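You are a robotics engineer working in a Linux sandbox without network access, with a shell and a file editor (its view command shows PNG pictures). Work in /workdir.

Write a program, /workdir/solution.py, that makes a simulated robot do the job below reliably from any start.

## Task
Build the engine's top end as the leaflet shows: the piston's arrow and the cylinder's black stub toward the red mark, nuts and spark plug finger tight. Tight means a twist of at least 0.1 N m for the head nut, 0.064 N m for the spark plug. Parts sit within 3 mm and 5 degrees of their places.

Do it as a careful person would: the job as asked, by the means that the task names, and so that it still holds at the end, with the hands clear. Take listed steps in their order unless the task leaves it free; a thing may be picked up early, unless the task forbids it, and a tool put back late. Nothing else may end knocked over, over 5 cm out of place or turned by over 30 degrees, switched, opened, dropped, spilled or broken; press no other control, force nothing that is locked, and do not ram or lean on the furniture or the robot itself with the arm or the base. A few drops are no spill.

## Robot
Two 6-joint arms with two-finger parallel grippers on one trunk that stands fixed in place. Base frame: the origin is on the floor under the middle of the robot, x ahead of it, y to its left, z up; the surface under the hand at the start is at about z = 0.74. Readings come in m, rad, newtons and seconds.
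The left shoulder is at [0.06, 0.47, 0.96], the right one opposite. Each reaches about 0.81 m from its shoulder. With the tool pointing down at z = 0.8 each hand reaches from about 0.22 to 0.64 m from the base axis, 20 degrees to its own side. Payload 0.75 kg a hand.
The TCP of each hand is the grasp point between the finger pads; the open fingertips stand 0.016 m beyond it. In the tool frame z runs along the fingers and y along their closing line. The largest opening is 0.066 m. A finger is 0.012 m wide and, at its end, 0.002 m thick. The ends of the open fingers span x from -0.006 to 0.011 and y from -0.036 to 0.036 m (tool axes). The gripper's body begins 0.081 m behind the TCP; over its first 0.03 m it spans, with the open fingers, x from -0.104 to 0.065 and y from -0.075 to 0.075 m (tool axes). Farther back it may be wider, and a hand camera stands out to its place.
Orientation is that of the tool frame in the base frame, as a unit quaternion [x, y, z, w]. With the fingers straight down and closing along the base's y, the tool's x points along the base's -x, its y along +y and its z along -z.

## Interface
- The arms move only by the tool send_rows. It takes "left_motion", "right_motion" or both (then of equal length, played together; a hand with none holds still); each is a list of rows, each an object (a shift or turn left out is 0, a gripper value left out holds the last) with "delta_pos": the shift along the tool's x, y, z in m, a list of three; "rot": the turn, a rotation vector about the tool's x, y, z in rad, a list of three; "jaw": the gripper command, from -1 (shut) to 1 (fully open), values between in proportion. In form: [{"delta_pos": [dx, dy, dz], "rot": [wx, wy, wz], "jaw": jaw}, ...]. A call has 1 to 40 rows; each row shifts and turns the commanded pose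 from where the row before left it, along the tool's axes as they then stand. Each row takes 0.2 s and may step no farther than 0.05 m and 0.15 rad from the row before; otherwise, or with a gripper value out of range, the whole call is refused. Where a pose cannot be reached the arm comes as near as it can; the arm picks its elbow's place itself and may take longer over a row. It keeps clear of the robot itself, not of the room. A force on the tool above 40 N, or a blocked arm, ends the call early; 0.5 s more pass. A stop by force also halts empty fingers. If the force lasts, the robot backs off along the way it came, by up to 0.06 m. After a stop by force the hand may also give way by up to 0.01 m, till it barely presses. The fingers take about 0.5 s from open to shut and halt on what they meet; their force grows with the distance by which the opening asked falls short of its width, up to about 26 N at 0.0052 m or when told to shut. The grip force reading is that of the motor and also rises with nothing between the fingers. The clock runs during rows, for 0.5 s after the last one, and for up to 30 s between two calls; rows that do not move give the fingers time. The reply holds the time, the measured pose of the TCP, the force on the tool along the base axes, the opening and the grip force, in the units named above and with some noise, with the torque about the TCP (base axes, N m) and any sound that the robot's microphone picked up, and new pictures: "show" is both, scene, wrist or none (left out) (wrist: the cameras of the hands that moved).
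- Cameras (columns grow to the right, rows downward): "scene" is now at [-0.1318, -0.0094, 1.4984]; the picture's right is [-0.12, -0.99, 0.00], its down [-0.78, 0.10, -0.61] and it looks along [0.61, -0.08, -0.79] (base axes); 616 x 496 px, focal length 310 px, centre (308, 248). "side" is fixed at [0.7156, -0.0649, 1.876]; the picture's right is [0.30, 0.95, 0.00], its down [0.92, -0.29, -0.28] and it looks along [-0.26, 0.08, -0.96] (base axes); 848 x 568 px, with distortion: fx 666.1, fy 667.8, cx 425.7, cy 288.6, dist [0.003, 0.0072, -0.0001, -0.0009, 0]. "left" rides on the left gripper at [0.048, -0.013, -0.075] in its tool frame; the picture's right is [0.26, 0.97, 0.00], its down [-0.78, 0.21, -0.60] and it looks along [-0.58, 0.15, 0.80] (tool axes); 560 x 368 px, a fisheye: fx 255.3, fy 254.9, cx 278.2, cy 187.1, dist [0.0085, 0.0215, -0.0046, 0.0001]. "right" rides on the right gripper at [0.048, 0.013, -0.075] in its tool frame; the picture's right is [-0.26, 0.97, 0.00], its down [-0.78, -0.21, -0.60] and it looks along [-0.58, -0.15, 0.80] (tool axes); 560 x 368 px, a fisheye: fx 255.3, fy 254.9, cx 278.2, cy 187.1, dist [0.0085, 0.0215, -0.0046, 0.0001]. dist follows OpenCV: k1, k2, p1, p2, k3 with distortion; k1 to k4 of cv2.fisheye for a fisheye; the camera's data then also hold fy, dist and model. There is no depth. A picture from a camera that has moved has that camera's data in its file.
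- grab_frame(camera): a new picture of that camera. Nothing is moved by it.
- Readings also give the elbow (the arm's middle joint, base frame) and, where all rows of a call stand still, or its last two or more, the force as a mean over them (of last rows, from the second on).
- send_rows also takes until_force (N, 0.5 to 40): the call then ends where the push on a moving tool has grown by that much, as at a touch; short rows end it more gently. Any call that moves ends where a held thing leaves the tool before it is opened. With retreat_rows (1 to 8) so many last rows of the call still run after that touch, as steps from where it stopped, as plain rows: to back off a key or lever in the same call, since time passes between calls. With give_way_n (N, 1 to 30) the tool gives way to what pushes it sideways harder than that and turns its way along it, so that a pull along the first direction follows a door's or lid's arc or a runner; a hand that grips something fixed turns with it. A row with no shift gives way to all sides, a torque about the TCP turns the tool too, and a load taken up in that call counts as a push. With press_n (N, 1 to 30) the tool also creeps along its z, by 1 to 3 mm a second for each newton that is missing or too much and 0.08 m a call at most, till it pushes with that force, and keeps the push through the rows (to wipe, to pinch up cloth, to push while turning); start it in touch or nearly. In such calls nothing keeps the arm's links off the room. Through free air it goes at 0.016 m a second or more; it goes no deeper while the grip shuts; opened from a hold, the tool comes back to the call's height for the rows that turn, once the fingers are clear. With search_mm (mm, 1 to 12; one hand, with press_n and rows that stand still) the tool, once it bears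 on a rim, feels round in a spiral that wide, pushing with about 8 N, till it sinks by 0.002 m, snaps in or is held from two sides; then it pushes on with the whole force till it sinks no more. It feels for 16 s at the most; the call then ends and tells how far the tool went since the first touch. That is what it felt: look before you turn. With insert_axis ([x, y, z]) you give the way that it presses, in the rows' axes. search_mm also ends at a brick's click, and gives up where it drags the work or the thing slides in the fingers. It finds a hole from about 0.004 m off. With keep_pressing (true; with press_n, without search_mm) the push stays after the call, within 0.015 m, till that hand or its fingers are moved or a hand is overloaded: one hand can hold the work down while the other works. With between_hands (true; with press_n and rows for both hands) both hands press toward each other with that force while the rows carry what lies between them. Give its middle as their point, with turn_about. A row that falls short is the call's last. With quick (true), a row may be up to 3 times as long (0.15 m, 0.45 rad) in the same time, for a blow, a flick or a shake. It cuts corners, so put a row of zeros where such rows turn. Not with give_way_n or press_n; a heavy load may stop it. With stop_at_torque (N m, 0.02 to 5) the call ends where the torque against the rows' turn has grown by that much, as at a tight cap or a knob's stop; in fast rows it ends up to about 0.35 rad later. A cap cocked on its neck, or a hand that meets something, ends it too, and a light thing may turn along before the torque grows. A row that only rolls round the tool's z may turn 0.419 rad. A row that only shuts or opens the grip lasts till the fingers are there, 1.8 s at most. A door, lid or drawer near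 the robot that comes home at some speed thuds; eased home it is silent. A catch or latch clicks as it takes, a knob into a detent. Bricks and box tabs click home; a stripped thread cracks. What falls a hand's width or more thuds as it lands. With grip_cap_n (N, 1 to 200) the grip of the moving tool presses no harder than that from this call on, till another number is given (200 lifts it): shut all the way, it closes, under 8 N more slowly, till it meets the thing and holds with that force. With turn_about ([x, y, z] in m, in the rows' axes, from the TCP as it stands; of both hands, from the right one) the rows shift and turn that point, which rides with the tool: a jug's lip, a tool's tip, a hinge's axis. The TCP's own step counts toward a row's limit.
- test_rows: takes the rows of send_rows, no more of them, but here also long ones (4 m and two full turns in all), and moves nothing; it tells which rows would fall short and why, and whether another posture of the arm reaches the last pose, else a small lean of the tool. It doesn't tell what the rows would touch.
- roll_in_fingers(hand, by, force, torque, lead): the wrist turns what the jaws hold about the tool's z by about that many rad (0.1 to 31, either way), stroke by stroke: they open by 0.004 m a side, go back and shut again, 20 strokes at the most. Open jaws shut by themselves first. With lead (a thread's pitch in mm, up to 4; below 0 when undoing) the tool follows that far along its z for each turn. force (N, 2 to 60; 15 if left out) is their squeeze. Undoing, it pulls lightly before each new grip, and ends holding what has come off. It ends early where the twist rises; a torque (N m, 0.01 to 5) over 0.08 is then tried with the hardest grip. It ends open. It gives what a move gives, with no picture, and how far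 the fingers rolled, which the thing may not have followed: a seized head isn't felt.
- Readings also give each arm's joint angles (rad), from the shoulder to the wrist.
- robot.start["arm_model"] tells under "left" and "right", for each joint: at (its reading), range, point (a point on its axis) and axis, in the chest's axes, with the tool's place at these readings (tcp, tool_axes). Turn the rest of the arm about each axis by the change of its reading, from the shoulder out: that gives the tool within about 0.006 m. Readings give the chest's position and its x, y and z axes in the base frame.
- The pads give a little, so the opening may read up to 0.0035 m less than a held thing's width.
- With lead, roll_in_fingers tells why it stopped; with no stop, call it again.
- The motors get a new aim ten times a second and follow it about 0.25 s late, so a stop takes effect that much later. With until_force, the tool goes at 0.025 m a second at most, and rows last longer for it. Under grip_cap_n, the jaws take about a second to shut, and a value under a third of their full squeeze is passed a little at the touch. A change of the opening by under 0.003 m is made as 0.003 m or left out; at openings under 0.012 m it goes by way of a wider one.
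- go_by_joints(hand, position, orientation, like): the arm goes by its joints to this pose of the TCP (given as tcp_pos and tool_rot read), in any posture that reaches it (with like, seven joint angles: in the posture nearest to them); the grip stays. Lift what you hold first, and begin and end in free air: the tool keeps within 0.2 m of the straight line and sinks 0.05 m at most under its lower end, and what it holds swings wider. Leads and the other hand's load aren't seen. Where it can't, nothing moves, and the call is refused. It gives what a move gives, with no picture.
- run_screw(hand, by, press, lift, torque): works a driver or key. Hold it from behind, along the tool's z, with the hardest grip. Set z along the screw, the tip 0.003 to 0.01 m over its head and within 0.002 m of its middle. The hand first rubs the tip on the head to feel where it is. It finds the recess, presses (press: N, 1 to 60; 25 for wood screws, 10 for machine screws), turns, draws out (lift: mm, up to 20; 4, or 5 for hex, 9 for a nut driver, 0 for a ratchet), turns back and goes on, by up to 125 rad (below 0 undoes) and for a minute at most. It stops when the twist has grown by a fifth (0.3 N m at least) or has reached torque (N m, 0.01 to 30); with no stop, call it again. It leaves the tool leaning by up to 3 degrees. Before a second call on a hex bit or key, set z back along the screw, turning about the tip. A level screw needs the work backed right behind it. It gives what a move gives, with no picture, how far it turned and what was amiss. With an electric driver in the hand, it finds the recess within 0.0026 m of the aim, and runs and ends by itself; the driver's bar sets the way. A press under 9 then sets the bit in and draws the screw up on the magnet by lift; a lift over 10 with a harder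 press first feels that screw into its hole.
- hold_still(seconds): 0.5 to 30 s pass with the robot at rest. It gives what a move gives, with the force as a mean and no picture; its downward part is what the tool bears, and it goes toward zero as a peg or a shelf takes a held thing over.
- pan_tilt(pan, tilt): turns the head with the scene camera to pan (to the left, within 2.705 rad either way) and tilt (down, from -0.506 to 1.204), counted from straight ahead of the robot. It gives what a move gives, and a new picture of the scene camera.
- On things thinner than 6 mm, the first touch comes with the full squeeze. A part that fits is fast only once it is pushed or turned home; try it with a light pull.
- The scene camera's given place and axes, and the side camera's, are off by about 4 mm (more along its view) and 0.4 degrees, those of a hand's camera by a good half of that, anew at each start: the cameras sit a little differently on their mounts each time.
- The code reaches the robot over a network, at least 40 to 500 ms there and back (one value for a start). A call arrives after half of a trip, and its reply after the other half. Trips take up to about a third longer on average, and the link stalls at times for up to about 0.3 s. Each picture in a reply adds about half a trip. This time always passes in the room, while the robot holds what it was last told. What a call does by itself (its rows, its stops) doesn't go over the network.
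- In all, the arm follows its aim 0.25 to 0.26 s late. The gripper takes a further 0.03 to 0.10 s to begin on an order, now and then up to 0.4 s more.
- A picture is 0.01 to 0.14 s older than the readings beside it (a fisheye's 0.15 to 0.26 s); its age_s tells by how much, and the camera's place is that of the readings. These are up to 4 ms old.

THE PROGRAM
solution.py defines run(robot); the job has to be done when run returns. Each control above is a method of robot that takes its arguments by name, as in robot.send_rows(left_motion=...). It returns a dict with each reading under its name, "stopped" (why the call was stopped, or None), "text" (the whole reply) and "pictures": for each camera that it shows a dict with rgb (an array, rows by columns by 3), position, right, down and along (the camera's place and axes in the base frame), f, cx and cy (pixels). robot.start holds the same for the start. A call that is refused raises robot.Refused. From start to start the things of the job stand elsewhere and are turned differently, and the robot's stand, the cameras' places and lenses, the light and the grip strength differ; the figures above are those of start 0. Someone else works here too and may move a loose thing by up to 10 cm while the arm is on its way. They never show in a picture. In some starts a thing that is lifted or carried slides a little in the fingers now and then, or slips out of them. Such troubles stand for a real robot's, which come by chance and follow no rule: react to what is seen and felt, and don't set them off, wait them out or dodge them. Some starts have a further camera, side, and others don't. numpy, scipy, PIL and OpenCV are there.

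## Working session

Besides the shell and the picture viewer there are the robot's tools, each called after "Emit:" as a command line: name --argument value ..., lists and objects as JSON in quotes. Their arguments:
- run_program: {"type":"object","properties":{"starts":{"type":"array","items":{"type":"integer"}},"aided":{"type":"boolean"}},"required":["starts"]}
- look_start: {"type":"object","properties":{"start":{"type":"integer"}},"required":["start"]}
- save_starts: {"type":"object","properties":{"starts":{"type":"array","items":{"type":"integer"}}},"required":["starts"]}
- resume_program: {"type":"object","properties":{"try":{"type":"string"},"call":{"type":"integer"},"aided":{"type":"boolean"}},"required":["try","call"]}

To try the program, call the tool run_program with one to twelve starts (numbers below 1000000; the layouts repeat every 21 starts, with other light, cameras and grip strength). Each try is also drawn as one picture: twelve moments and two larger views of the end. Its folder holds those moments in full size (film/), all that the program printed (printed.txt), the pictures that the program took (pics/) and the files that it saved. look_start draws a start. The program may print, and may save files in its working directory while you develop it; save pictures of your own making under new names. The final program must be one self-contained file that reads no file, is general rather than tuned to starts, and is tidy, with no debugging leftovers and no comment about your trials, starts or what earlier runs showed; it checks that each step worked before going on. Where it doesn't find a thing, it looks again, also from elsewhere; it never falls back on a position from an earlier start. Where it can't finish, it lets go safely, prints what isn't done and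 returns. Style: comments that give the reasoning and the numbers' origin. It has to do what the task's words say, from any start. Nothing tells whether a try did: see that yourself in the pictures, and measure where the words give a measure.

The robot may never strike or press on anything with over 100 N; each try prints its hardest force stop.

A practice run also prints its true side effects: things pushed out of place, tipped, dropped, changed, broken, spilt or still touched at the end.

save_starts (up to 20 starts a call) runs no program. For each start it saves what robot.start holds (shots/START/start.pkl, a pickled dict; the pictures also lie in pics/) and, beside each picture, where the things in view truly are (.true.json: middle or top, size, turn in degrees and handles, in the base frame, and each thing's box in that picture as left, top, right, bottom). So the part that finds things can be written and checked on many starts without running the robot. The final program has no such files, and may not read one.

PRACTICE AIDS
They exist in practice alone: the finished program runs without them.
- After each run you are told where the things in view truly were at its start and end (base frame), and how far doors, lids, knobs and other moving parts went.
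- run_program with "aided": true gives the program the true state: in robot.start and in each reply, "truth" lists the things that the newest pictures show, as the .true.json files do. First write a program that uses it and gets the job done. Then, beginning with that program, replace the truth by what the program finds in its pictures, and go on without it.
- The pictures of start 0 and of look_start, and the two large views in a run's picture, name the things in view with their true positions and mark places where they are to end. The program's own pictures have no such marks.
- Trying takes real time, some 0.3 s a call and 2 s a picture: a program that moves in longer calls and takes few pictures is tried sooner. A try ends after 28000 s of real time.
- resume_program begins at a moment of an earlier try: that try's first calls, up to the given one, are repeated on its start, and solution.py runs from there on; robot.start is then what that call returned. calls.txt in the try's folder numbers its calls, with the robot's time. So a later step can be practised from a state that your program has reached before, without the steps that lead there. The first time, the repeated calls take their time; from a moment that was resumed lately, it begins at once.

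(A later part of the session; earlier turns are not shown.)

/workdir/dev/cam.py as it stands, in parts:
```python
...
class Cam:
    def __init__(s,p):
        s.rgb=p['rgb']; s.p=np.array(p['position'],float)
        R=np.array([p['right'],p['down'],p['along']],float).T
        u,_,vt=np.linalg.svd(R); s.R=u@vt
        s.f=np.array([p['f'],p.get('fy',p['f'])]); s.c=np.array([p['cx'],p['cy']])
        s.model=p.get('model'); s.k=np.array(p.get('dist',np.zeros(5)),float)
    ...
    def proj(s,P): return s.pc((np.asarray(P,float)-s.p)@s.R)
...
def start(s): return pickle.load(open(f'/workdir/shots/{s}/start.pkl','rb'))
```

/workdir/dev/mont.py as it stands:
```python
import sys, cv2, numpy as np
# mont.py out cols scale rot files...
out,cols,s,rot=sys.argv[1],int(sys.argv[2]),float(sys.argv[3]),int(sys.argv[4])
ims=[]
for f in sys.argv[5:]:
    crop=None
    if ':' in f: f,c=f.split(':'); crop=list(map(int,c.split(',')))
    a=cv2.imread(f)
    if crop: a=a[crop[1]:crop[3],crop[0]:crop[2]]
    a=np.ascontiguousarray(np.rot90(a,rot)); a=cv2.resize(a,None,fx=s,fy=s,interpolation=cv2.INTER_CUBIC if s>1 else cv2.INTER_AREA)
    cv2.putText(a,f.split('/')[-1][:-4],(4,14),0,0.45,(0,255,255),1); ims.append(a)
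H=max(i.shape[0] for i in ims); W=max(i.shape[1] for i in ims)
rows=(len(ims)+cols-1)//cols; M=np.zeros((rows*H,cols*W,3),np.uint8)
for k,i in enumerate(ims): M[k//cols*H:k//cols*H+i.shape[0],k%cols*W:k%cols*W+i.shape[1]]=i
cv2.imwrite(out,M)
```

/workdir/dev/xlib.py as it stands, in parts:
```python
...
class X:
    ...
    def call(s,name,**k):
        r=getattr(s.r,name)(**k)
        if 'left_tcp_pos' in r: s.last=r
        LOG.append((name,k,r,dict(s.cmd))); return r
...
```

View /workdir/view/a.png

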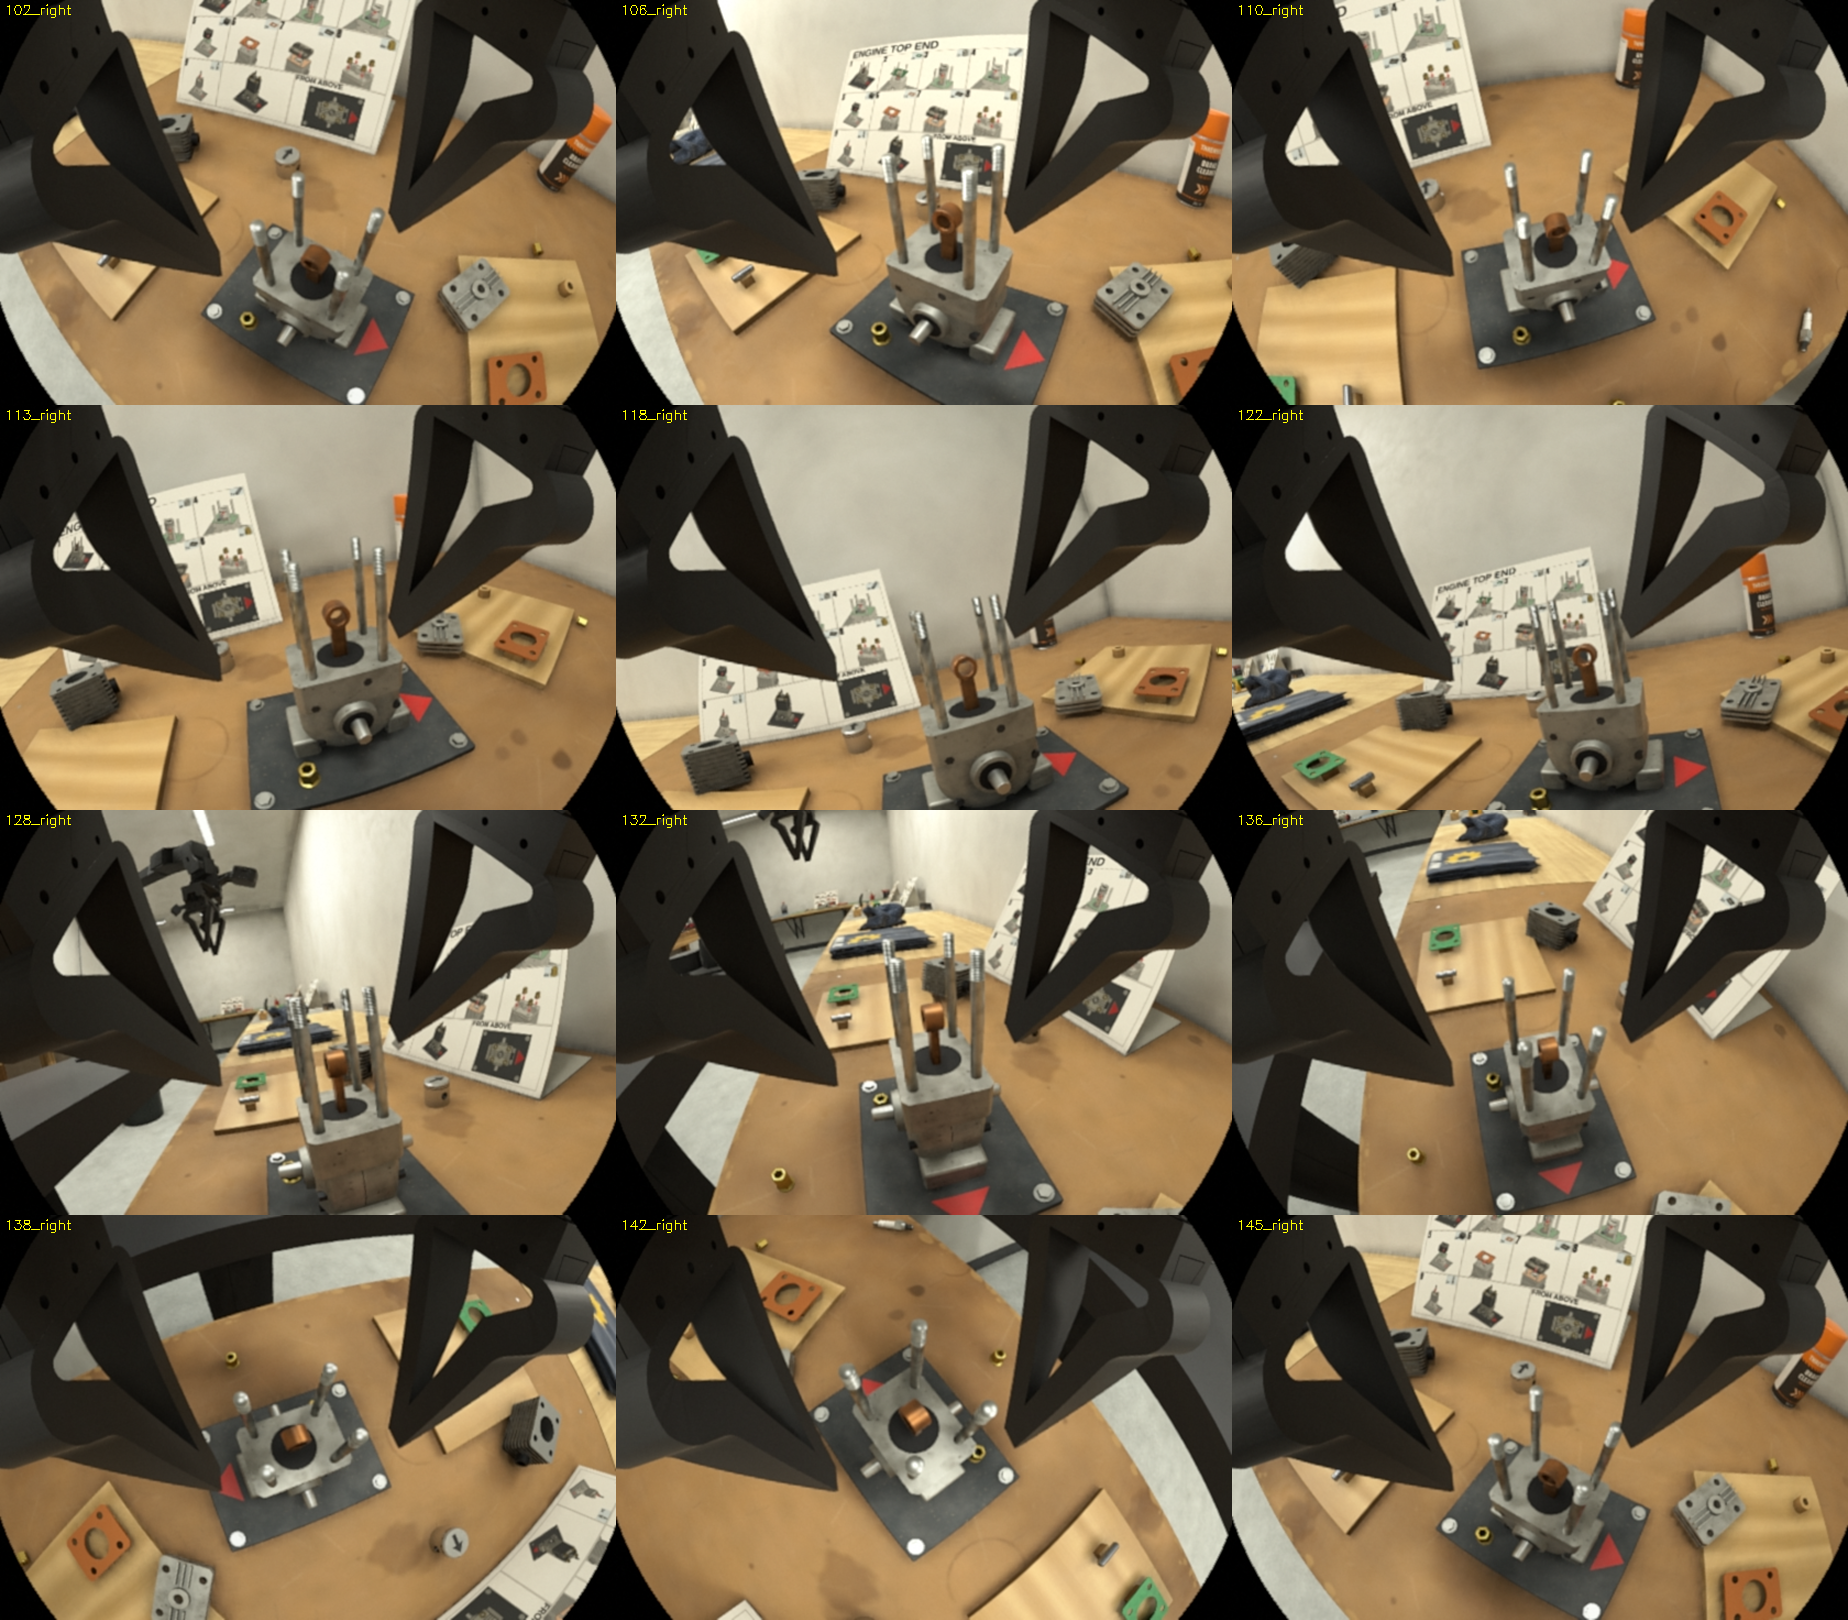

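```bash
cd /workdir; cat > dev/rect.py <<'E'
import sys; sys.path.insert(0,'dev')
from cam import *
def rect(c,cx,cy,z,half,res,yaw=0):
    g=np.arange(-half,half,res); U,V=np.meshgrid(g,-g)
    co,si=np.cos(yaw),np.sin(yaw)
    uv=c.proj(np.stack([cx+co*U-si*V,cy+si*U+co*V,U*0+z],-1)).astype(np.float32)
    im=cv2.remap(c.rgb,uv[...,0],uv[...,1],cv2.INTER_CUBIC)[...,::-1].copy()
    for t in np.arange(-0.2,0.2,0.01):
        k=int(round((t+half)/res)); L=14 if round(t*100)%5==0 else 6
        cv2.line(im,(k,0),(k,L),(255,255,0)); cv2.line(im,(0,k),(L,k),(255,255,0))
    return im
if __name__=='__main__':
    c=Cam(start(0)['pictures']['side']); c2=Cam(start(20)['pictures']['side'])
    a=rect(c,0.46,-0.04,0.748,0.11,0.00025,-np.pi/2); b=rect(c2,0.51,-0.10,0.748,0.11,0.00025,-np.pi/2)
    cv2.imwrite('view/a.png',np.hstack([a,b]))
E
python3 dev/rect.py; P=runs/004_start0/pics; python3 dev/mont.py view/b.png 3 3 2 $P/113_right.png:160,30,370,260 $P/132_right.png:160,30,370,260 runs/004_start0/pics/155_left.png:160,30,370,260
```

```text
(no output)
```

View /workdir/view/a.png

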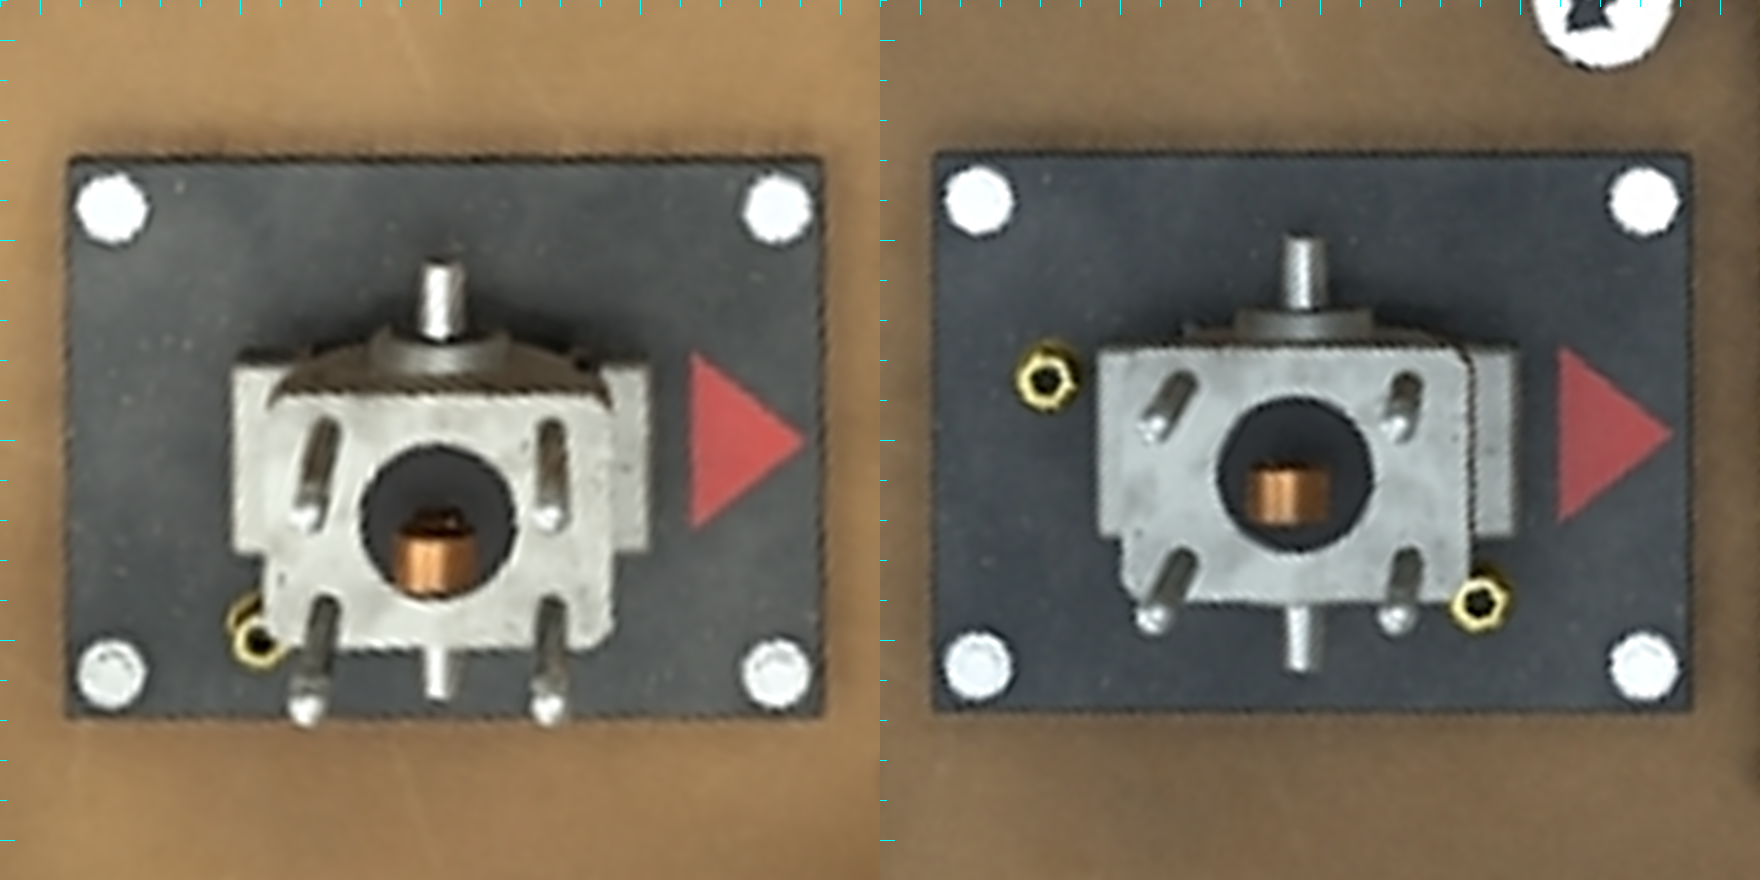

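View /workdir/view/b.png

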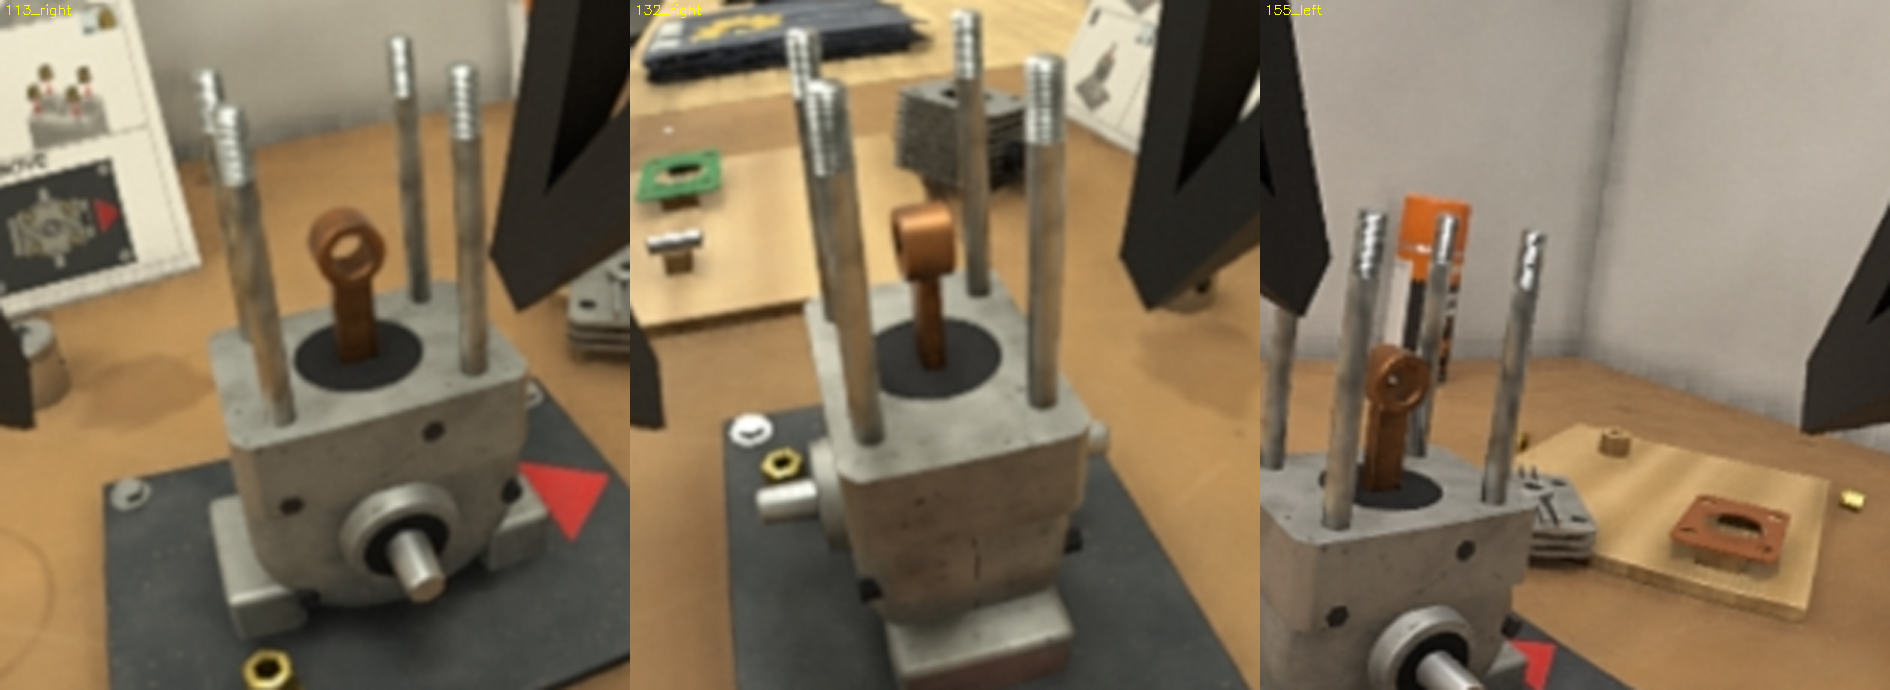

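```bash
mkdir -p /workdir/src; cd /workdir; cat > src/a_geom.py <<'E'
import time

import cv2
import numpy as np
from scipy import ndimage
from scipy.spatial.transform import Rotation

MM = 1e-3
DEG = np.pi / 180
X, Y, Z = np.eye(3)


# ----------------------------------------------------------------------------------------------
# Poses are 4 x 4 matrices.  A small change of pose is a six-vector (shift, turn) in the pose's
# own axes, and the doubt about a pose is the covariance of such a vector.
# ----------------------------------------------------------------------------------------------

def turn(v):
    return Rotation.from_rotvec(v).as_matrix()


def turn_of(R):
    return Rotation.from_matrix(R).as_rotvec()


def rx(a):
    c, s = np.cos(a), np.sin(a)
    return np.array([[1.0, 0, 0], [0, c, -s], [0, s, c]])


def ry(a):
    c, s = np.cos(a), np.sin(a)
    return np.array([[c, 0, s], [0, 1.0, 0], [-s, 0, c]])


def rz(a):
    c, s = np.cos(a), np.sin(a)
    return np.array([[c, -s, 0], [s, c, 0], [0, 0, 1.0]])


def pose(p=(0, 0, 0), R=None):
    T = np.eye(4)
    T[:3, 3] = p
    if R is not None:
        T[:3, :3] = R
    return T


def inv(T):
    return pose(-T[:3, :3].T @ T[:3, 3], T[:3, :3].T)


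def carry(T, points):
    return np.asarray(points) @ T[:3, :3].T + T[:3, 3]


def shifted(T, by):
    return pose(T[:3, 3] + by, T[:3, :3])


def nudged(T, change):
    return T @ pose(change[:3], turn(change[3:]))


def change_between(A, B):
    D = inv(A) @ B
    return np.r_[D[:3, 3], turn_of(D[:3, :3])]


def skew(v):
    return np.array([[0, -v[2], v[1]], [v[2], 0, -v[0]], [-v[1], v[0], 0]])


def adjoint(T):
    """Takes a small change given in the axes of T to the axes in which T itself is given."""
    A = np.zeros((6, 6))
    A[:3, :3] = A[3:, 3:] = T[:3, :3]
    A[:3, 3:] = skew(T[:3, 3]) @ T[:3, :3]
    return A


def doubt(mm, deg):
    return np.diag(np.r_[np.ones(3) * mm * MM, np.ones(3) * deg * DEG] ** 2)


def doubt_at(cov, T):
    """The doubt that a pose passes on to the frame T which rides on it."""
    A = adjoint(inv(T))
    return A @ cov @ A.T


def unit(v):
    return v / (np.linalg.norm(v, axis=-1, keepdims=True) + 1e-12)


def norm(v):
    return float(np.linalg.norm(v))


def angle_between(a, b):
    return float(np.arccos(np.clip(unit(a) @ unit(b), -1, 1)))


def wrap(a, period=2 * np.pi):
    return (a + period / 2) % period - period / 2


def heading(v):
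    return float(np.arctan2(v[1], v[0]))


def swing(a, b):
    """The least turn that takes direction a to direction b."""
    return turn(unit(np.cross(a, b)) * angle_between(a, b))

E
cat > src/b_shape.py <<'E'

# ----------------------------------------------------------------------------------------------
# Shapes: unions of convex prisms, with lines drawn on their faces.  Sizes are given in mm.
# ----------------------------------------------------------------------------------------------

def ring(d, n=40, at=(0, 0), phase=0.0):
    a = phase + np.arange(n) * 2 * np.pi / n
    return np.c_[np.cos(a), np.sin(a)] * d / 2 + at


def hexagon(flats):
    """Corners on the x axis, so two of the flats face along y."""
    return ring(flats / np.cos(np.pi / 6), 6)


def box(lx, ly, r=0.0, at=(0, 0)):
    signs = np.array([[1, 1], [-1, 1], [-1, -1], [1, -1]])
    arcs = []
    for k, s in enumerate(signs):
        a = (k + np.linspace(0, 1, 7 if r else 1)) * np.pi / 2
        arcs.append(s * [lx / 2 - r, ly / 2 - r] + r * np.c_[np.cos(a), np.sin(a)])
    return np.vstack(arcs) + at


ALONG_X = pose(R=ry(np.pi / 2))
ALONG_Y = pose(R=rx(-np.pi / 2))


class Shape:
    """Holds points along all edges, each with its direction and the normals of its two faces."""

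    def __init__(self):
        self.pieces, self.solids = [], []

    def _line(self, a, b, face_a, face_b, frame, solid, smooth=False, dark=0, tag=''):
        n = max(1, round(norm(b - a) / 0.7))
        R = frame[:3, :3]
        points = (a + (b - a) * ((np.arange(n) + 0.5) / n)[:, None]) @ R.T + frame[:3, 3]
        same = np.r_[R @ (b - a) / n * MM, R @ face_a, R @ face_b, solid, smooth, dark]
        self.pieces.append((np.c_[points * MM, np.tile(same, (n, 1))], [tag] * n))

    def prism(self, outline, z0, z1, frame=np.eye(4), edges='tbs', taper=1.0, tag='', dark=0):
        """`edges` names those to look for (top, bottom, sides); `taper` scales the top end."""
        middle = outline.mean(0)
        low = np.c_[outline, np.full(len(outline), z0)]
        top = np.c_[middle + (outline - middle) * taper, np.full(len(outline), z1)]
        sides = unit(np.cross(np.roll(low, -1, 0) - low, top - low))
        me = len(self.solids)
        for level, cap, letter in ((top, Z, 't'), (low, -Z, 'b')):
            if letter in edges:
                for a, b, side in zip(level, np.roll(level, -1, 0), sides):
                    self._line(a, b, cap, side, frame, me, dark=dark * (letter == 't'), tag=tag)
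        if 's' in edges:
            for a, b, left, right in zip(low, top, np.roll(sides, 1, 0), sides):
                self._line(a, b, left, right, frame, me, smooth=left @ right > 0.8, tag=tag)
        few = slice(None, None, max(1, len(outline) // 12) if len(outline) > 30 else 1)
        normals = np.vstack([sides[few], Z, -Z]) @ frame[:3, :3].T
        anchors = carry(frame, np.vstack([low[few], top[:1], low[:1]])) * MM
        corners = carry(frame, np.vstack([low[few], top[few]])) * MM
        self.solids.append((normals, (normals * anchors).sum(1), corners))
        return self

    def mark(self, outline, z, frame=np.eye(4), dark=1, tag=''):
        """A hole's rim or a drawing on the last prism; dark: 1 if darker inside, -1 if lighter."""
        points = np.c_[outline, np.full(len(outline), z)]
        for a, b in zip(points, np.roll(points, -1, 0)):
            self._line(a, b, Z, Z, frame, len(self.solids) - 1, dark=dark, tag=tag)
        return self

    def add(self, other, z):
        """Takes in another shape, raised by z mm."""
        for rows, tags in other.pieces:
            rows = rows.copy()
            rows[:, 2] += z * MM
            rows[:, 12] += len(self.solids)
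            self.pieces.append((rows, tags))
        for normals, offsets, corners in other.solids:
            self.solids.append((normals, offsets + normals[:, 2] * z * MM, corners + Z * z * MM))
        return self

    def done(self):
        rows = np.vstack([r for r, _ in self.pieces])
        self.tag = np.concatenate([t for _, t in self.pieces])
        self.point, self.step = rows[:, 0:3], rows[:, 3:6]
        self.face_a, self.face_b = rows[:, 6:9], rows[:, 9:12]
        self.solid, self.smooth, self.dark = rows[:, 12].astype(int), rows[:, 13] > 0, rows[:, 14]
        self.corners = np.vstack([c for _, _, c in self.solids])
        return self

    def hides(self, eye, points, grow, own=None):
        """Which points lie behind or in the shape (grown by `grow`), seen from `eye`."""
        hidden = np.zeros(len(points), bool)
        rays = points - eye
        for k, (normals, offsets, _) in enumerate(self.solids):
            rate = rays @ normals.T
            rate[np.abs(rate) < 1e-12] = 1e-12
            t = (offsets + grow - normals @ eye) / rate
            enter = np.where(rate < 0, t, 0.0).max(1)
            leave = np.where(rate > 0, t, 1.0).min(1)
            hit = enter < leave
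            hidden |= hit if own is None else hit & (own != k)
        return hidden

    def distance(self, points):
        """Distance of points from the shape; too small near its edges, which errs to safety."""
        return np.min([(points @ n.T - d).max(-1) for n, d, _ in self.solids], axis=0)

E
cat > src/c_view.py <<'E'

# ----------------------------------------------------------------------------------------------
# Pictures, and the fitting of a shape's edges to them.  Poses here are in the camera's frame.
# ----------------------------------------------------------------------------------------------

EDGE_CONTRAST = 5.0     # grey levels per pixel at which an edge counts half; grain stays below 2
DIRECTIONS = 8


def sample(image, uv):
    uv = uv.astype(np.float32)
    flat = uv.reshape(-1, uv.shape[-2], 2)
    out = cv2.remap(image, flat[..., 0], flat[..., 1], cv2.INTER_LINEAR)
    return out.reshape(uv.shape[:-1] + image.shape[2:])


class View:
    def __init__(self, picture):
        self.rgb = np.asarray(picture['rgb'], np.uint8)
        u, _, vt = np.linalg.svd(np.array([picture[k] for k in ('right', 'down', 'along')]).T)
        self.told = pose(picture['position'], u @ vt)
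        self.T = self.told
        self.f = np.array([picture['f'], picture.get('fy', picture['f'])], float)
        self.c = np.array([picture['cx'], picture['cy']], float) - 0.5
        self.fisheye = picture.get('model') == 'fisheye'
        self.k = np.asarray(picture['dist'], float)[:4] if self.fisheye else np.zeros(4)
        self.height, self.width = self.rgb.shape[:2]
        self.soft = cv2.GaussianBlur(self.rgb.astype(np.float32), (0, 0), 0.6)
        self.gx = cv2.Scharr(self.soft, -1, 1, 0, scale=1 / 32)
        self.gy = cv2.Scharr(self.soft, -1, 0, 1, scale=1 / 32)
        self.clear = np.zeros((self.height, self.width), np.uint8)
        self.clear[3:-3, 3:-3] = 1
        if self.fisheye:
            # The lens blacks out the corners, from about 1.1 rad off its axis.
            v, u = np.mgrid[:self.height, :self.width]
            self.clear[np.hypot(u - self.c[0], v - self.c[1]) > 1.06 * self.f[0]] = 0
        self.covers = []
        self._maps = {}

    def _bend(self, angle):
        a2, k = angle * angle, self.k
        return 1 + a2 * (k[0] + a2 * (k[1] + a2 * (k[2] + a2 * k[3])))

    def pixel(self, points):
        if not self.fisheye:
            return points[..., :2] / np.maximum(points[..., 2:], 1e-3) * self.f + self.c
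        r = np.hypot(points[..., 0], points[..., 1]) + 1e-12
        angle = np.minimum(np.arctan2(r, points[..., 2]), 1.6)
        return points[..., :2] * (angle * self._bend(angle) / r)[..., None] * self.f + self.c

    def ray(self, uv):
        xy = (np.asarray(uv, float) - self.c) / self.f
        if not self.fisheye:
            return unit(np.concatenate([xy, np.ones_like(xy[..., :1])], -1))
        r = np.linalg.norm(xy, axis=-1, keepdims=True) + 1e-12
        angle = r
        for _ in range(6):
            angle = r / self._bend(angle)
        return np.concatenate([xy * np.sin(angle) / r, np.cos(angle)], -1)

    def project(self, points):
        """Pixels of points of the base frame."""
        return self.pixel(carry(inv(self.T), points))

    def on_level(self, uv, z):
        """Where the rays of these pixels meet the height z."""
        rays = self.ray(uv) @ self.T[:3, :3].T
        reach = (z - self.T[2, 3]) / np.minimum(rays[..., 2], -1e-3)
        return self.T[:3, 3] + rays * reach[..., None]

    def shows(self, uv):
        u = np.clip(np.rint(uv[..., 0]).astype(int), 0, self.width - 1)
        v = np.clip(np.rint(uv[..., 1]).astype(int), 0, self.height - 1)
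        return self.clear[v, u] > 0

    def edges(self, shape, T, spacing=3.0, covers=()):
        """The shape's edge points in sight: their numbers, pixels and normals in the picture."""
        eye = inv(T)[:3, 3]
        to_eye = unit(eye - shape.point)
        a, b = (to_eye * shape.face_a).sum(1), (to_eye * shape.face_b).sum(1)
        i = np.flatnonzero(np.where(shape.smooth, a * b < 0, np.maximum(a, b) > 0.08))
        uv = self.pixel(carry(T, shape.point[i]))
        along = self.pixel(carry(T, shape.point[i] + shape.step[i])) - uv
        length = np.linalg.norm(along, axis=1)
        keep = (np.diff(np.cumsum(length) // spacing, prepend=-1) > 0) & self.shows(uv)
        i, uv, along = i[keep], uv[keep], unit(along[keep])
        keep = ~shape.hides(eye, shape.point[i], -0.15 * MM, shape.solid[i])
        for other, where in [*self.covers, *covers]:
            if other is not shape:
                back = inv(where)
                keep &= ~other.hides(back[:3, 3], carry(back @ T, shape.point[i]), 0.3 * MM)
        # An outline runs anticlockwise, so on a face in sight this normal points out of it.
        return i[keep], uv[keep], np.c_[-along[keep, 1], along[keep, 0]]

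    def strength(self, uv, normal, dark):
        """How strong an edge with this normal is at these pixels (one row for each normal)."""
        gx, gy = sample(self.gx, uv), sample(self.gy, uv)
        nx, ny = normal[:, 0, None, None], normal[:, 1, None, None]
        across, along = gx * nx + gy * ny, gy * nx - gx * ny
        power = np.sqrt((across ** 2).mean(-1)) - 0.7 * np.sqrt((along ** 2).mean(-1))
        wrong_way = across.sum(-1) * dark[:, None] < 0
        return np.maximum(power, 0) * np.where(wrong_way, 0.25, 1.0)

    def direction_maps(self, spread):
        """For each of eight normals: how good an edge lies within `spread` pixels (0 to 1)."""
        if spread not in self._maps:
            xx, yy = (self.gx ** 2).mean(2), (self.gy ** 2).mean(2)
            xy = (self.gx * self.gy).mean(2)
            maps = []
            for a in np.arange(DIRECTIONS) * np.pi / DIRECTIONS:
                c, s = np.cos(a), np.sin(a)
                across = np.maximum(c * c * xx + 2 * c * s * xy + s * s * yy, 0)
                power = np.sqrt(across) - 1.2 * np.sqrt(np.maximum(xx + yy - across, 0))
                power = np.maximum(power, 0) ** 2
                good = (power / (power + EDGE_CONTRAST ** 2)).astype(np.float32)
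                if spread:
                    good = cv2.dilate(good, np.ones((2 * spread + 1,) * 2, np.uint8))
                good = cv2.GaussianBlur(good, (0, 0), 0.5 + spread / 2)
                maps.append(np.where(self.clear > 0, good, 0.25))
            self._maps[spread] = np.array(maps, np.float32)
        return self._maps[spread]

    def scan(self, shape, guesses, reach, spread=1, covers=(), points=160):
        """Slides each guessed pose over the picture by up to `reach` pixels; the best come first."""
        maps = self.direction_maps(spread)
        line = np.arange(-(reach // (spread + 1)), reach // (spread + 1) + 1) * (spread + 1)
        du, dv = (g.ravel().astype(int) for g in np.meshgrid(line, line))
        found = []
        for T in guesses:
            _, uv, normal = self.edges(shape, T, 2.0, covers)
            if len(uv) < 8:
                continue
            few = slice(None, None, len(uv) // points + 1)
            uv, normal = np.rint(uv[few]).astype(int), normal[few]
            k = np.rint(np.arctan2(normal[:, 1], normal[:, 0]) / np.pi * DIRECTIONS).astype(int)
            score = maps[(k % DIRECTIONS)[:, None], np.clip(uv[:, 1:] + dv, 0, self.height - 1),
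                         np.clip(uv[:, :1] + du, 0, self.width - 1)].mean(0)
            best = np.argmax(score)
            middle = uv.mean(0)
            R = swing(self.ray(middle), self.ray(middle + [du[best], dv[best]]))
            found.append((float(score[best]), pose(R=R) @ T))
        return sorted(found, key=lambda f: -f[0])

    def match(self, shape, T, width, covers=(), spacing=3.0):
        """For each edge point: where, along its normal, the picture's edge lies, and how surely.

        All edges within three widths are weighed by contrast and nearness, against a constant
        that stands for "no edge here"; so clutter and hidden stretches pull little.
        """
        i, uv, normal = self.edges(shape, T, spacing, covers)
        if len(i) < 6:
            return None
        offsets = np.arange(-np.ceil(3 * width + 1), np.ceil(3 * width + 1) + 0.1, 1.0)
        grid = uv[:, None] + normal[:, None] * offsets[:, None]
        g = self.strength(grid, normal, shape.dark[i]) * self.shows(grid)
        before, peak, after = g[:, :-2], g[:, 1:-1], g[:, 2:]
        is_peak = (peak > before) & (peak >= after)
        at = offsets[1:-1] + 0.5 * (before - after) / np.minimum(before - 2 * peak + after, -1e-6)
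        at = np.where(is_peak, at, 0.0)
        good = is_peak * peak ** 2 / (peak ** 2 + EDGE_CONTRAST ** 2)
        weight = good * np.exp(-0.5 * (at / width) ** 2)
        total = weight.sum(1)
        return i, normal, (weight * at).sum(1) / (total + 1e-9), total / (total + 0.15), total

    def slopes(self, points, normal, T):
        """How far edge points move along their normals for each of the six changes of T."""
        q = carry(T, points)
        uv = self.pixel(q)
        J = np.stack([((self.pixel(q + 1e-5 * axis) - uv) * normal).sum(1) * 1e5
                      for axis in T[:3, :3].T], 1)
        return np.c_[J, np.cross(points, J)]

    def fit(self, shape, T, cov, prior=None, width=3.0, covers=()):
        """Draws the pose T onto the picture's edges, held by `cov` to `prior` (or to T)."""
        prior = T if prior is None else prior
        hold = np.linalg.inv(cov)
        widths = [w for w in (5.0, 4.0, 3.0, 2.3, 1.7, 1.3, 1.0) if w <= width] + [0.8] * 3
        for w in widths:
            found = self.match(shape, T, w, covers)
            if found is None:
                return Fit(prior, cov, np.zeros((6, 6)), 0.0, 0)
            i, normal, miss, weight, total = found
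            J = self.slopes(shape.point[i], normal, T)
            # Neighbours along an edge share their error, so each counts as good to a pixel only.
            info = J.T @ (J * weight[:, None]) / max(w, 1.0) ** 2
            pull = J.T @ (weight * miss) / max(w, 1.0) ** 2
            T = nudged(T, np.linalg.solve(info + hold, pull + hold @ change_between(T, prior)))
        return Fit(T, np.linalg.inv(info + hold), info, float(np.minimum(total, 1).mean()), len(i))


class Fit:
    """A fitted pose with its doubt; `score` is the share of its `count` edge points that match."""

    def __init__(self, T, cov, info, score, count):
        self.T, self.cov, self.info, self.score, self.count = T, cov, info, score, count

E
cat > dev/base.py <<'E'
import glob, pickle, json, os, sys
for f in sorted(glob.glob('/workdir/src/[abc]_*.py')): exec(compile(open(f).read(),f,'exec'))
np.set_printoptions(linewidth=200,suppress=True,precision=3)
def log(run): return pickle.load(open(f'/workdir/runs/{run}/log.pkl','rb'))
def draw(v,items,scale=2,crop=None,im=None):
    im=cv2.resize(v.rgb[...,::-1],None,fx=scale,fy=scale,interpolation=cv2.INTER_CUBIC)
    for k,(sh,T) in enumerate(items):
        i,uv,n=v.edges(sh,T,4.0/scale+1.5,covers=[(a,b) for a,b in items if a is not sh])
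        for p in uv: cv2.circle(im,tuple(np.rint(((p+0.5)*scale-0.5)*16).astype(int)),12,[(0,255,0),(255,0,255),(255,255,0),(0,0,255)][k%4],-1,cv2.LINE_AA,4)
    if crop is not None:
        c=np.rint(np.array(crop)*scale).astype(int); im=cv2.copyMakeBorder(im,600,600,600,600,0)[600+c[1]:600+c[3],600+c[0]:600+c[2]]
    return np.ascontiguousarray(im[::-1,::-1]) if v.fisheye else im
def montage(ims,cols,out='/workdir/view/a.png'):
    H=max(i.shape[0] for i in ims); W=max(i.shape[1] for i in ims)
    M=np.zeros(((len(ims)+cols-1)//cols*H,cols*W,3),np.uint8)
    for k,i in enumerate(ims): M[k//cols*H:k//cols*H+i.shape[0],k%cols*W:k%cols*W+i.shape[1]]=i
    cv2.imwrite(out,M)
def label(im,t): cv2.putText(im,t,(4,14),0,0.45,(0,255,255),1,cv2.LINE_AA); return im
def rough_fingers(v):
    m=(v.soft.max(2)<60).astype(np.uint8); m=cv2.morphologyEx(m,cv2.MORPH_OPEN,np.ones((3,3),np.uint8))
    poly=[np.array([(560,368),(445,368),(448,330),(359,133),(360,120),(560,170)]),np.array([(0,368),(185,368),(205,175),(195,156),(20,255)])]
    m=np.zeros_like(v.clear)
    for p in poly:
        if v.hand=='left': p=np.c_[556-p[:,0],p[:,1]]
        cv2.fillPoly(m,[p.astype(np.int32)],1)
    v.clear[cv2.dilate(m,np.ones((15,15),np.uint8))>0]=0
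def views(run):
    out=[]; last=None
    for e in log(run):
        r=e[2]
        if 'left_tcp_pos' in r: last=r
        for c,p in r.get('pictures',{}).items():
            if c in('left','right') and e[0]!='start':
                v=View(p); v.hand=c; v.reply=last; v.truth=r.get('truth'); v.cmd=e[3]; out.append(v)
    return out
def bundle(build,par,free,vs,Ts,iters=6,width=1.0,prior_mm=2.0):
    """joint fit of shape parameters and one pose per view"""
    par=dict(par)
    for it in range(iters):
        sh=build(par); n=len(free); H=np.eye(n)/prior_mm**2; g=np.zeros(n)
        alt=[]
        for k in free:
            for eps in (1e-3,-1e-3):
                s2=build({**par,k:par[k]+eps})
                if len(s2.point)==len(sh.point): break
            alt.append((s2.point-sh.point)/eps)
        sc=[]
        for j,v in enumerate(vs):
            f=v.fit(sh,Ts[j],doubt(10,5),width=width); Ts[j]=f.T; sc.append(f.score)
            m=v.match(sh,f.T,width)
            if m is None: continue
            i,nrm,miss,w,_=m; J=v.slopes(sh.point[i],nrm,f.T)
            K=np.stack([(J[:,:3]*a[i]).sum(1) for a in alt],1)
            A=J.T@(J*w[:,None])+np.linalg.inv(doubt(10,5)); B=J.T@(K*w[:,None])
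            H+=K.T@(K*w[:,None])-B.T@np.linalg.solve(A,B); g+=K.T@(w*miss)-B.T@np.linalg.solve(A,J.T@(w*miss))
        d=np.linalg.solve(H,g)
        for k,x in zip(free,d): par[k]+=x
    print('score',np.round(np.mean(sc),3),{k:(round(float(par[k]),2),round(float(s),2)) for k,s in zip(free,np.sqrt(np.diag(np.linalg.inv(H))))})
    return par
E
cat > dev/fit_eng.py <<'E'
exec(open('/workdir/dev/base.py').read())
def eng(p):
    s=Shape().prism(box(190,p['ply']),0,8,edges='t',dark=1,tag='plate')
    s.mark(np.array([[p['t0'],-p['tw']],[p['t1'],0],[p['t0'],p['tw']]]),8.2,dark=0,tag='red')
    for a in (-1,1):
        for b in (-1,1): s.mark(ring(p['bd'],24,(a*p['bx'],b*p['by'])),p['bz'],dark=-1,tag='bolt')
    s.prism(box(104,46),8,22,edges='')
    s.prism(box(p['dx'],p['dy'],p['dr']),40,p['deck'],edges='t',dark=-1,tag='deck').mark(ring(p['disc']),p['deck'],tag='disc')
    for a in (-1,1):
        for b in (-1,1): s.prism(ring(p['sd'],32,(a*p['sx'],b*p['sy'])),p['deck'],p['top'],edges='ts',tag='stud')
    F=pose((0,0,p['eye']))@ALONG_Y
    s.prism(ring(p['ed']),-p['ew']/2,p['ew']/2,F,tag='eye').mark(ring(p['eh']),p['ew']/2,F,dark=0).mark(ring(p['eh']),p['ew']/2,pose((0,0,p['eye']))@inv(ALONG_Y),dark=0)
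    s.prism(box(p['rw'],p['rt']),p['deck'],p['eye']-8,edges='s')
    return s.done()
par=dict(ply=140,t0=62,t1=90,tw=22,bd=17,bx=83,by=58,bz=9,dx=80,dy=58,dr=6,deck=82,disc=36,sd=7,sx=26,sy=20,top=172,eye=118,ed=19,ew=14,eh=11,rw=11,rt=6)
if __name__=='__main__':
    vs=[];Ts=[]
    sh=eng(par)
    for run,E in (('004_start0',(0.46,-0.04)),('004_start8',(0.46,-0.14)),('004_start2',(0.56,-0.04))):
        for v in views(run):
            rough_fingers(v); v.E=pose((*E,0.74),rz(-np.pi/2)); v.run=run
            T0=inv(v.told)@v.E
            gs=[pose((0,0,dz),rz(a*DEG))@T0 for a in (-4,-2,0,2,4) for dz in (-0.008,0,0.008)]
            best=max((v.fit(sh,T,doubt(10,5),width=4) for _,T in v.scan(sh,gs,30,2)[:3]),key=lambda f:f.score)
            vs.append(v); Ts.append(best.T); print(round(best.score,2),end=' ')
    par=bundle(eng,par,list(par),vs,Ts,5,2.3)
    par=bundle(eng,par,list(par),vs,Ts,6,1.0)
    sh=eng(par); pickle.dump((par,Ts),open('/workdir/dev/eng.pkl','wb'))
    montage([draw(vs[k],[(sh,Ts[k])],2,(120,10,420,280)) for k in (0,3,7,9,13,20)],3)
E
time python3 dev/fit_eng.py
```

```text
0.48 0.42 0.51 0.44 0.36 0.42 0.4 0.41 0.55 0.53 0.38 0.47 0.34 0.3 0.41 0.46 0.5 0.44 0.42 0.43 0.38 0.4 0.44 0.44 0.38 0.42 0.44 0.51 0.45 0.47 0.44 0.3 0.33 0.38 0.39 0.4 0.47 0.46 0.4 0.46 0.41 0.41 0.41 0.39 0.38 0.41 0.43 score 0.561 {'ply': (140.46, 0.07), 't0': (61.33, 0.07), 't1': (90.97, 0.18), 'tw': (22.75, 0.14), 'bd': (15.3, 0.07), 'bx': (82.72, 0.06), 'by': (57.91, 0.05), 'bz': (11.71, 0.08), 'dx': (80.74, 0.08), 'dy': (58.46, 0.07), 'dr': (6.81, 0.18), 'deck': (92.19, 0.07), 'disc': (36.4, 0.07), 'sd': (6.39, 0.02), 'sx': (26.0, 0.02), 'sy': (20.48, 0.02), 'top': (175.22, 0.08), 'eye': (125.53, 0.07), 'ed': (16.0, 0.06), 'ew': (12.44, 0.06), 'eh': (13.58, 0.09), 'rw':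 (11.13, 0.08), 'rt': (5.29, 0.09)}
score 0.638 {'ply': (140.31, 0.07), 't0': (61.46, 0.07), 't1': (90.75, 0.18), 'tw': (22.84, 0.15), 'bd': (16.45, 0.07), 'bx': (82.66, 0.06), 'by': (57.76, 0.05), 'bz': (10.25, 0.08), 'dx': (80.17, 0.08), 'dy': (58.17, 0.07), 'dr': (6.79, 0.18), 'deck': (92.59, 0.07), 'disc': (36.16, 0.07), 'sd': (7.2, 0.02), 'sx': (25.96, 0.02), 'sy': (20.44, 0.02), 'top': (173.2, 0.08), 'eye': (125.54, 0.08), 'ed': (17.04, 0.06), 'ew': (12.08, 0.06), 'eh': (14.42, 0.1), 'rw': (10.17, 0.09), 'rt': (5.71, 0.1)}
real	0m40.224s
user	0m38.870s
sys	0m1.131s
```

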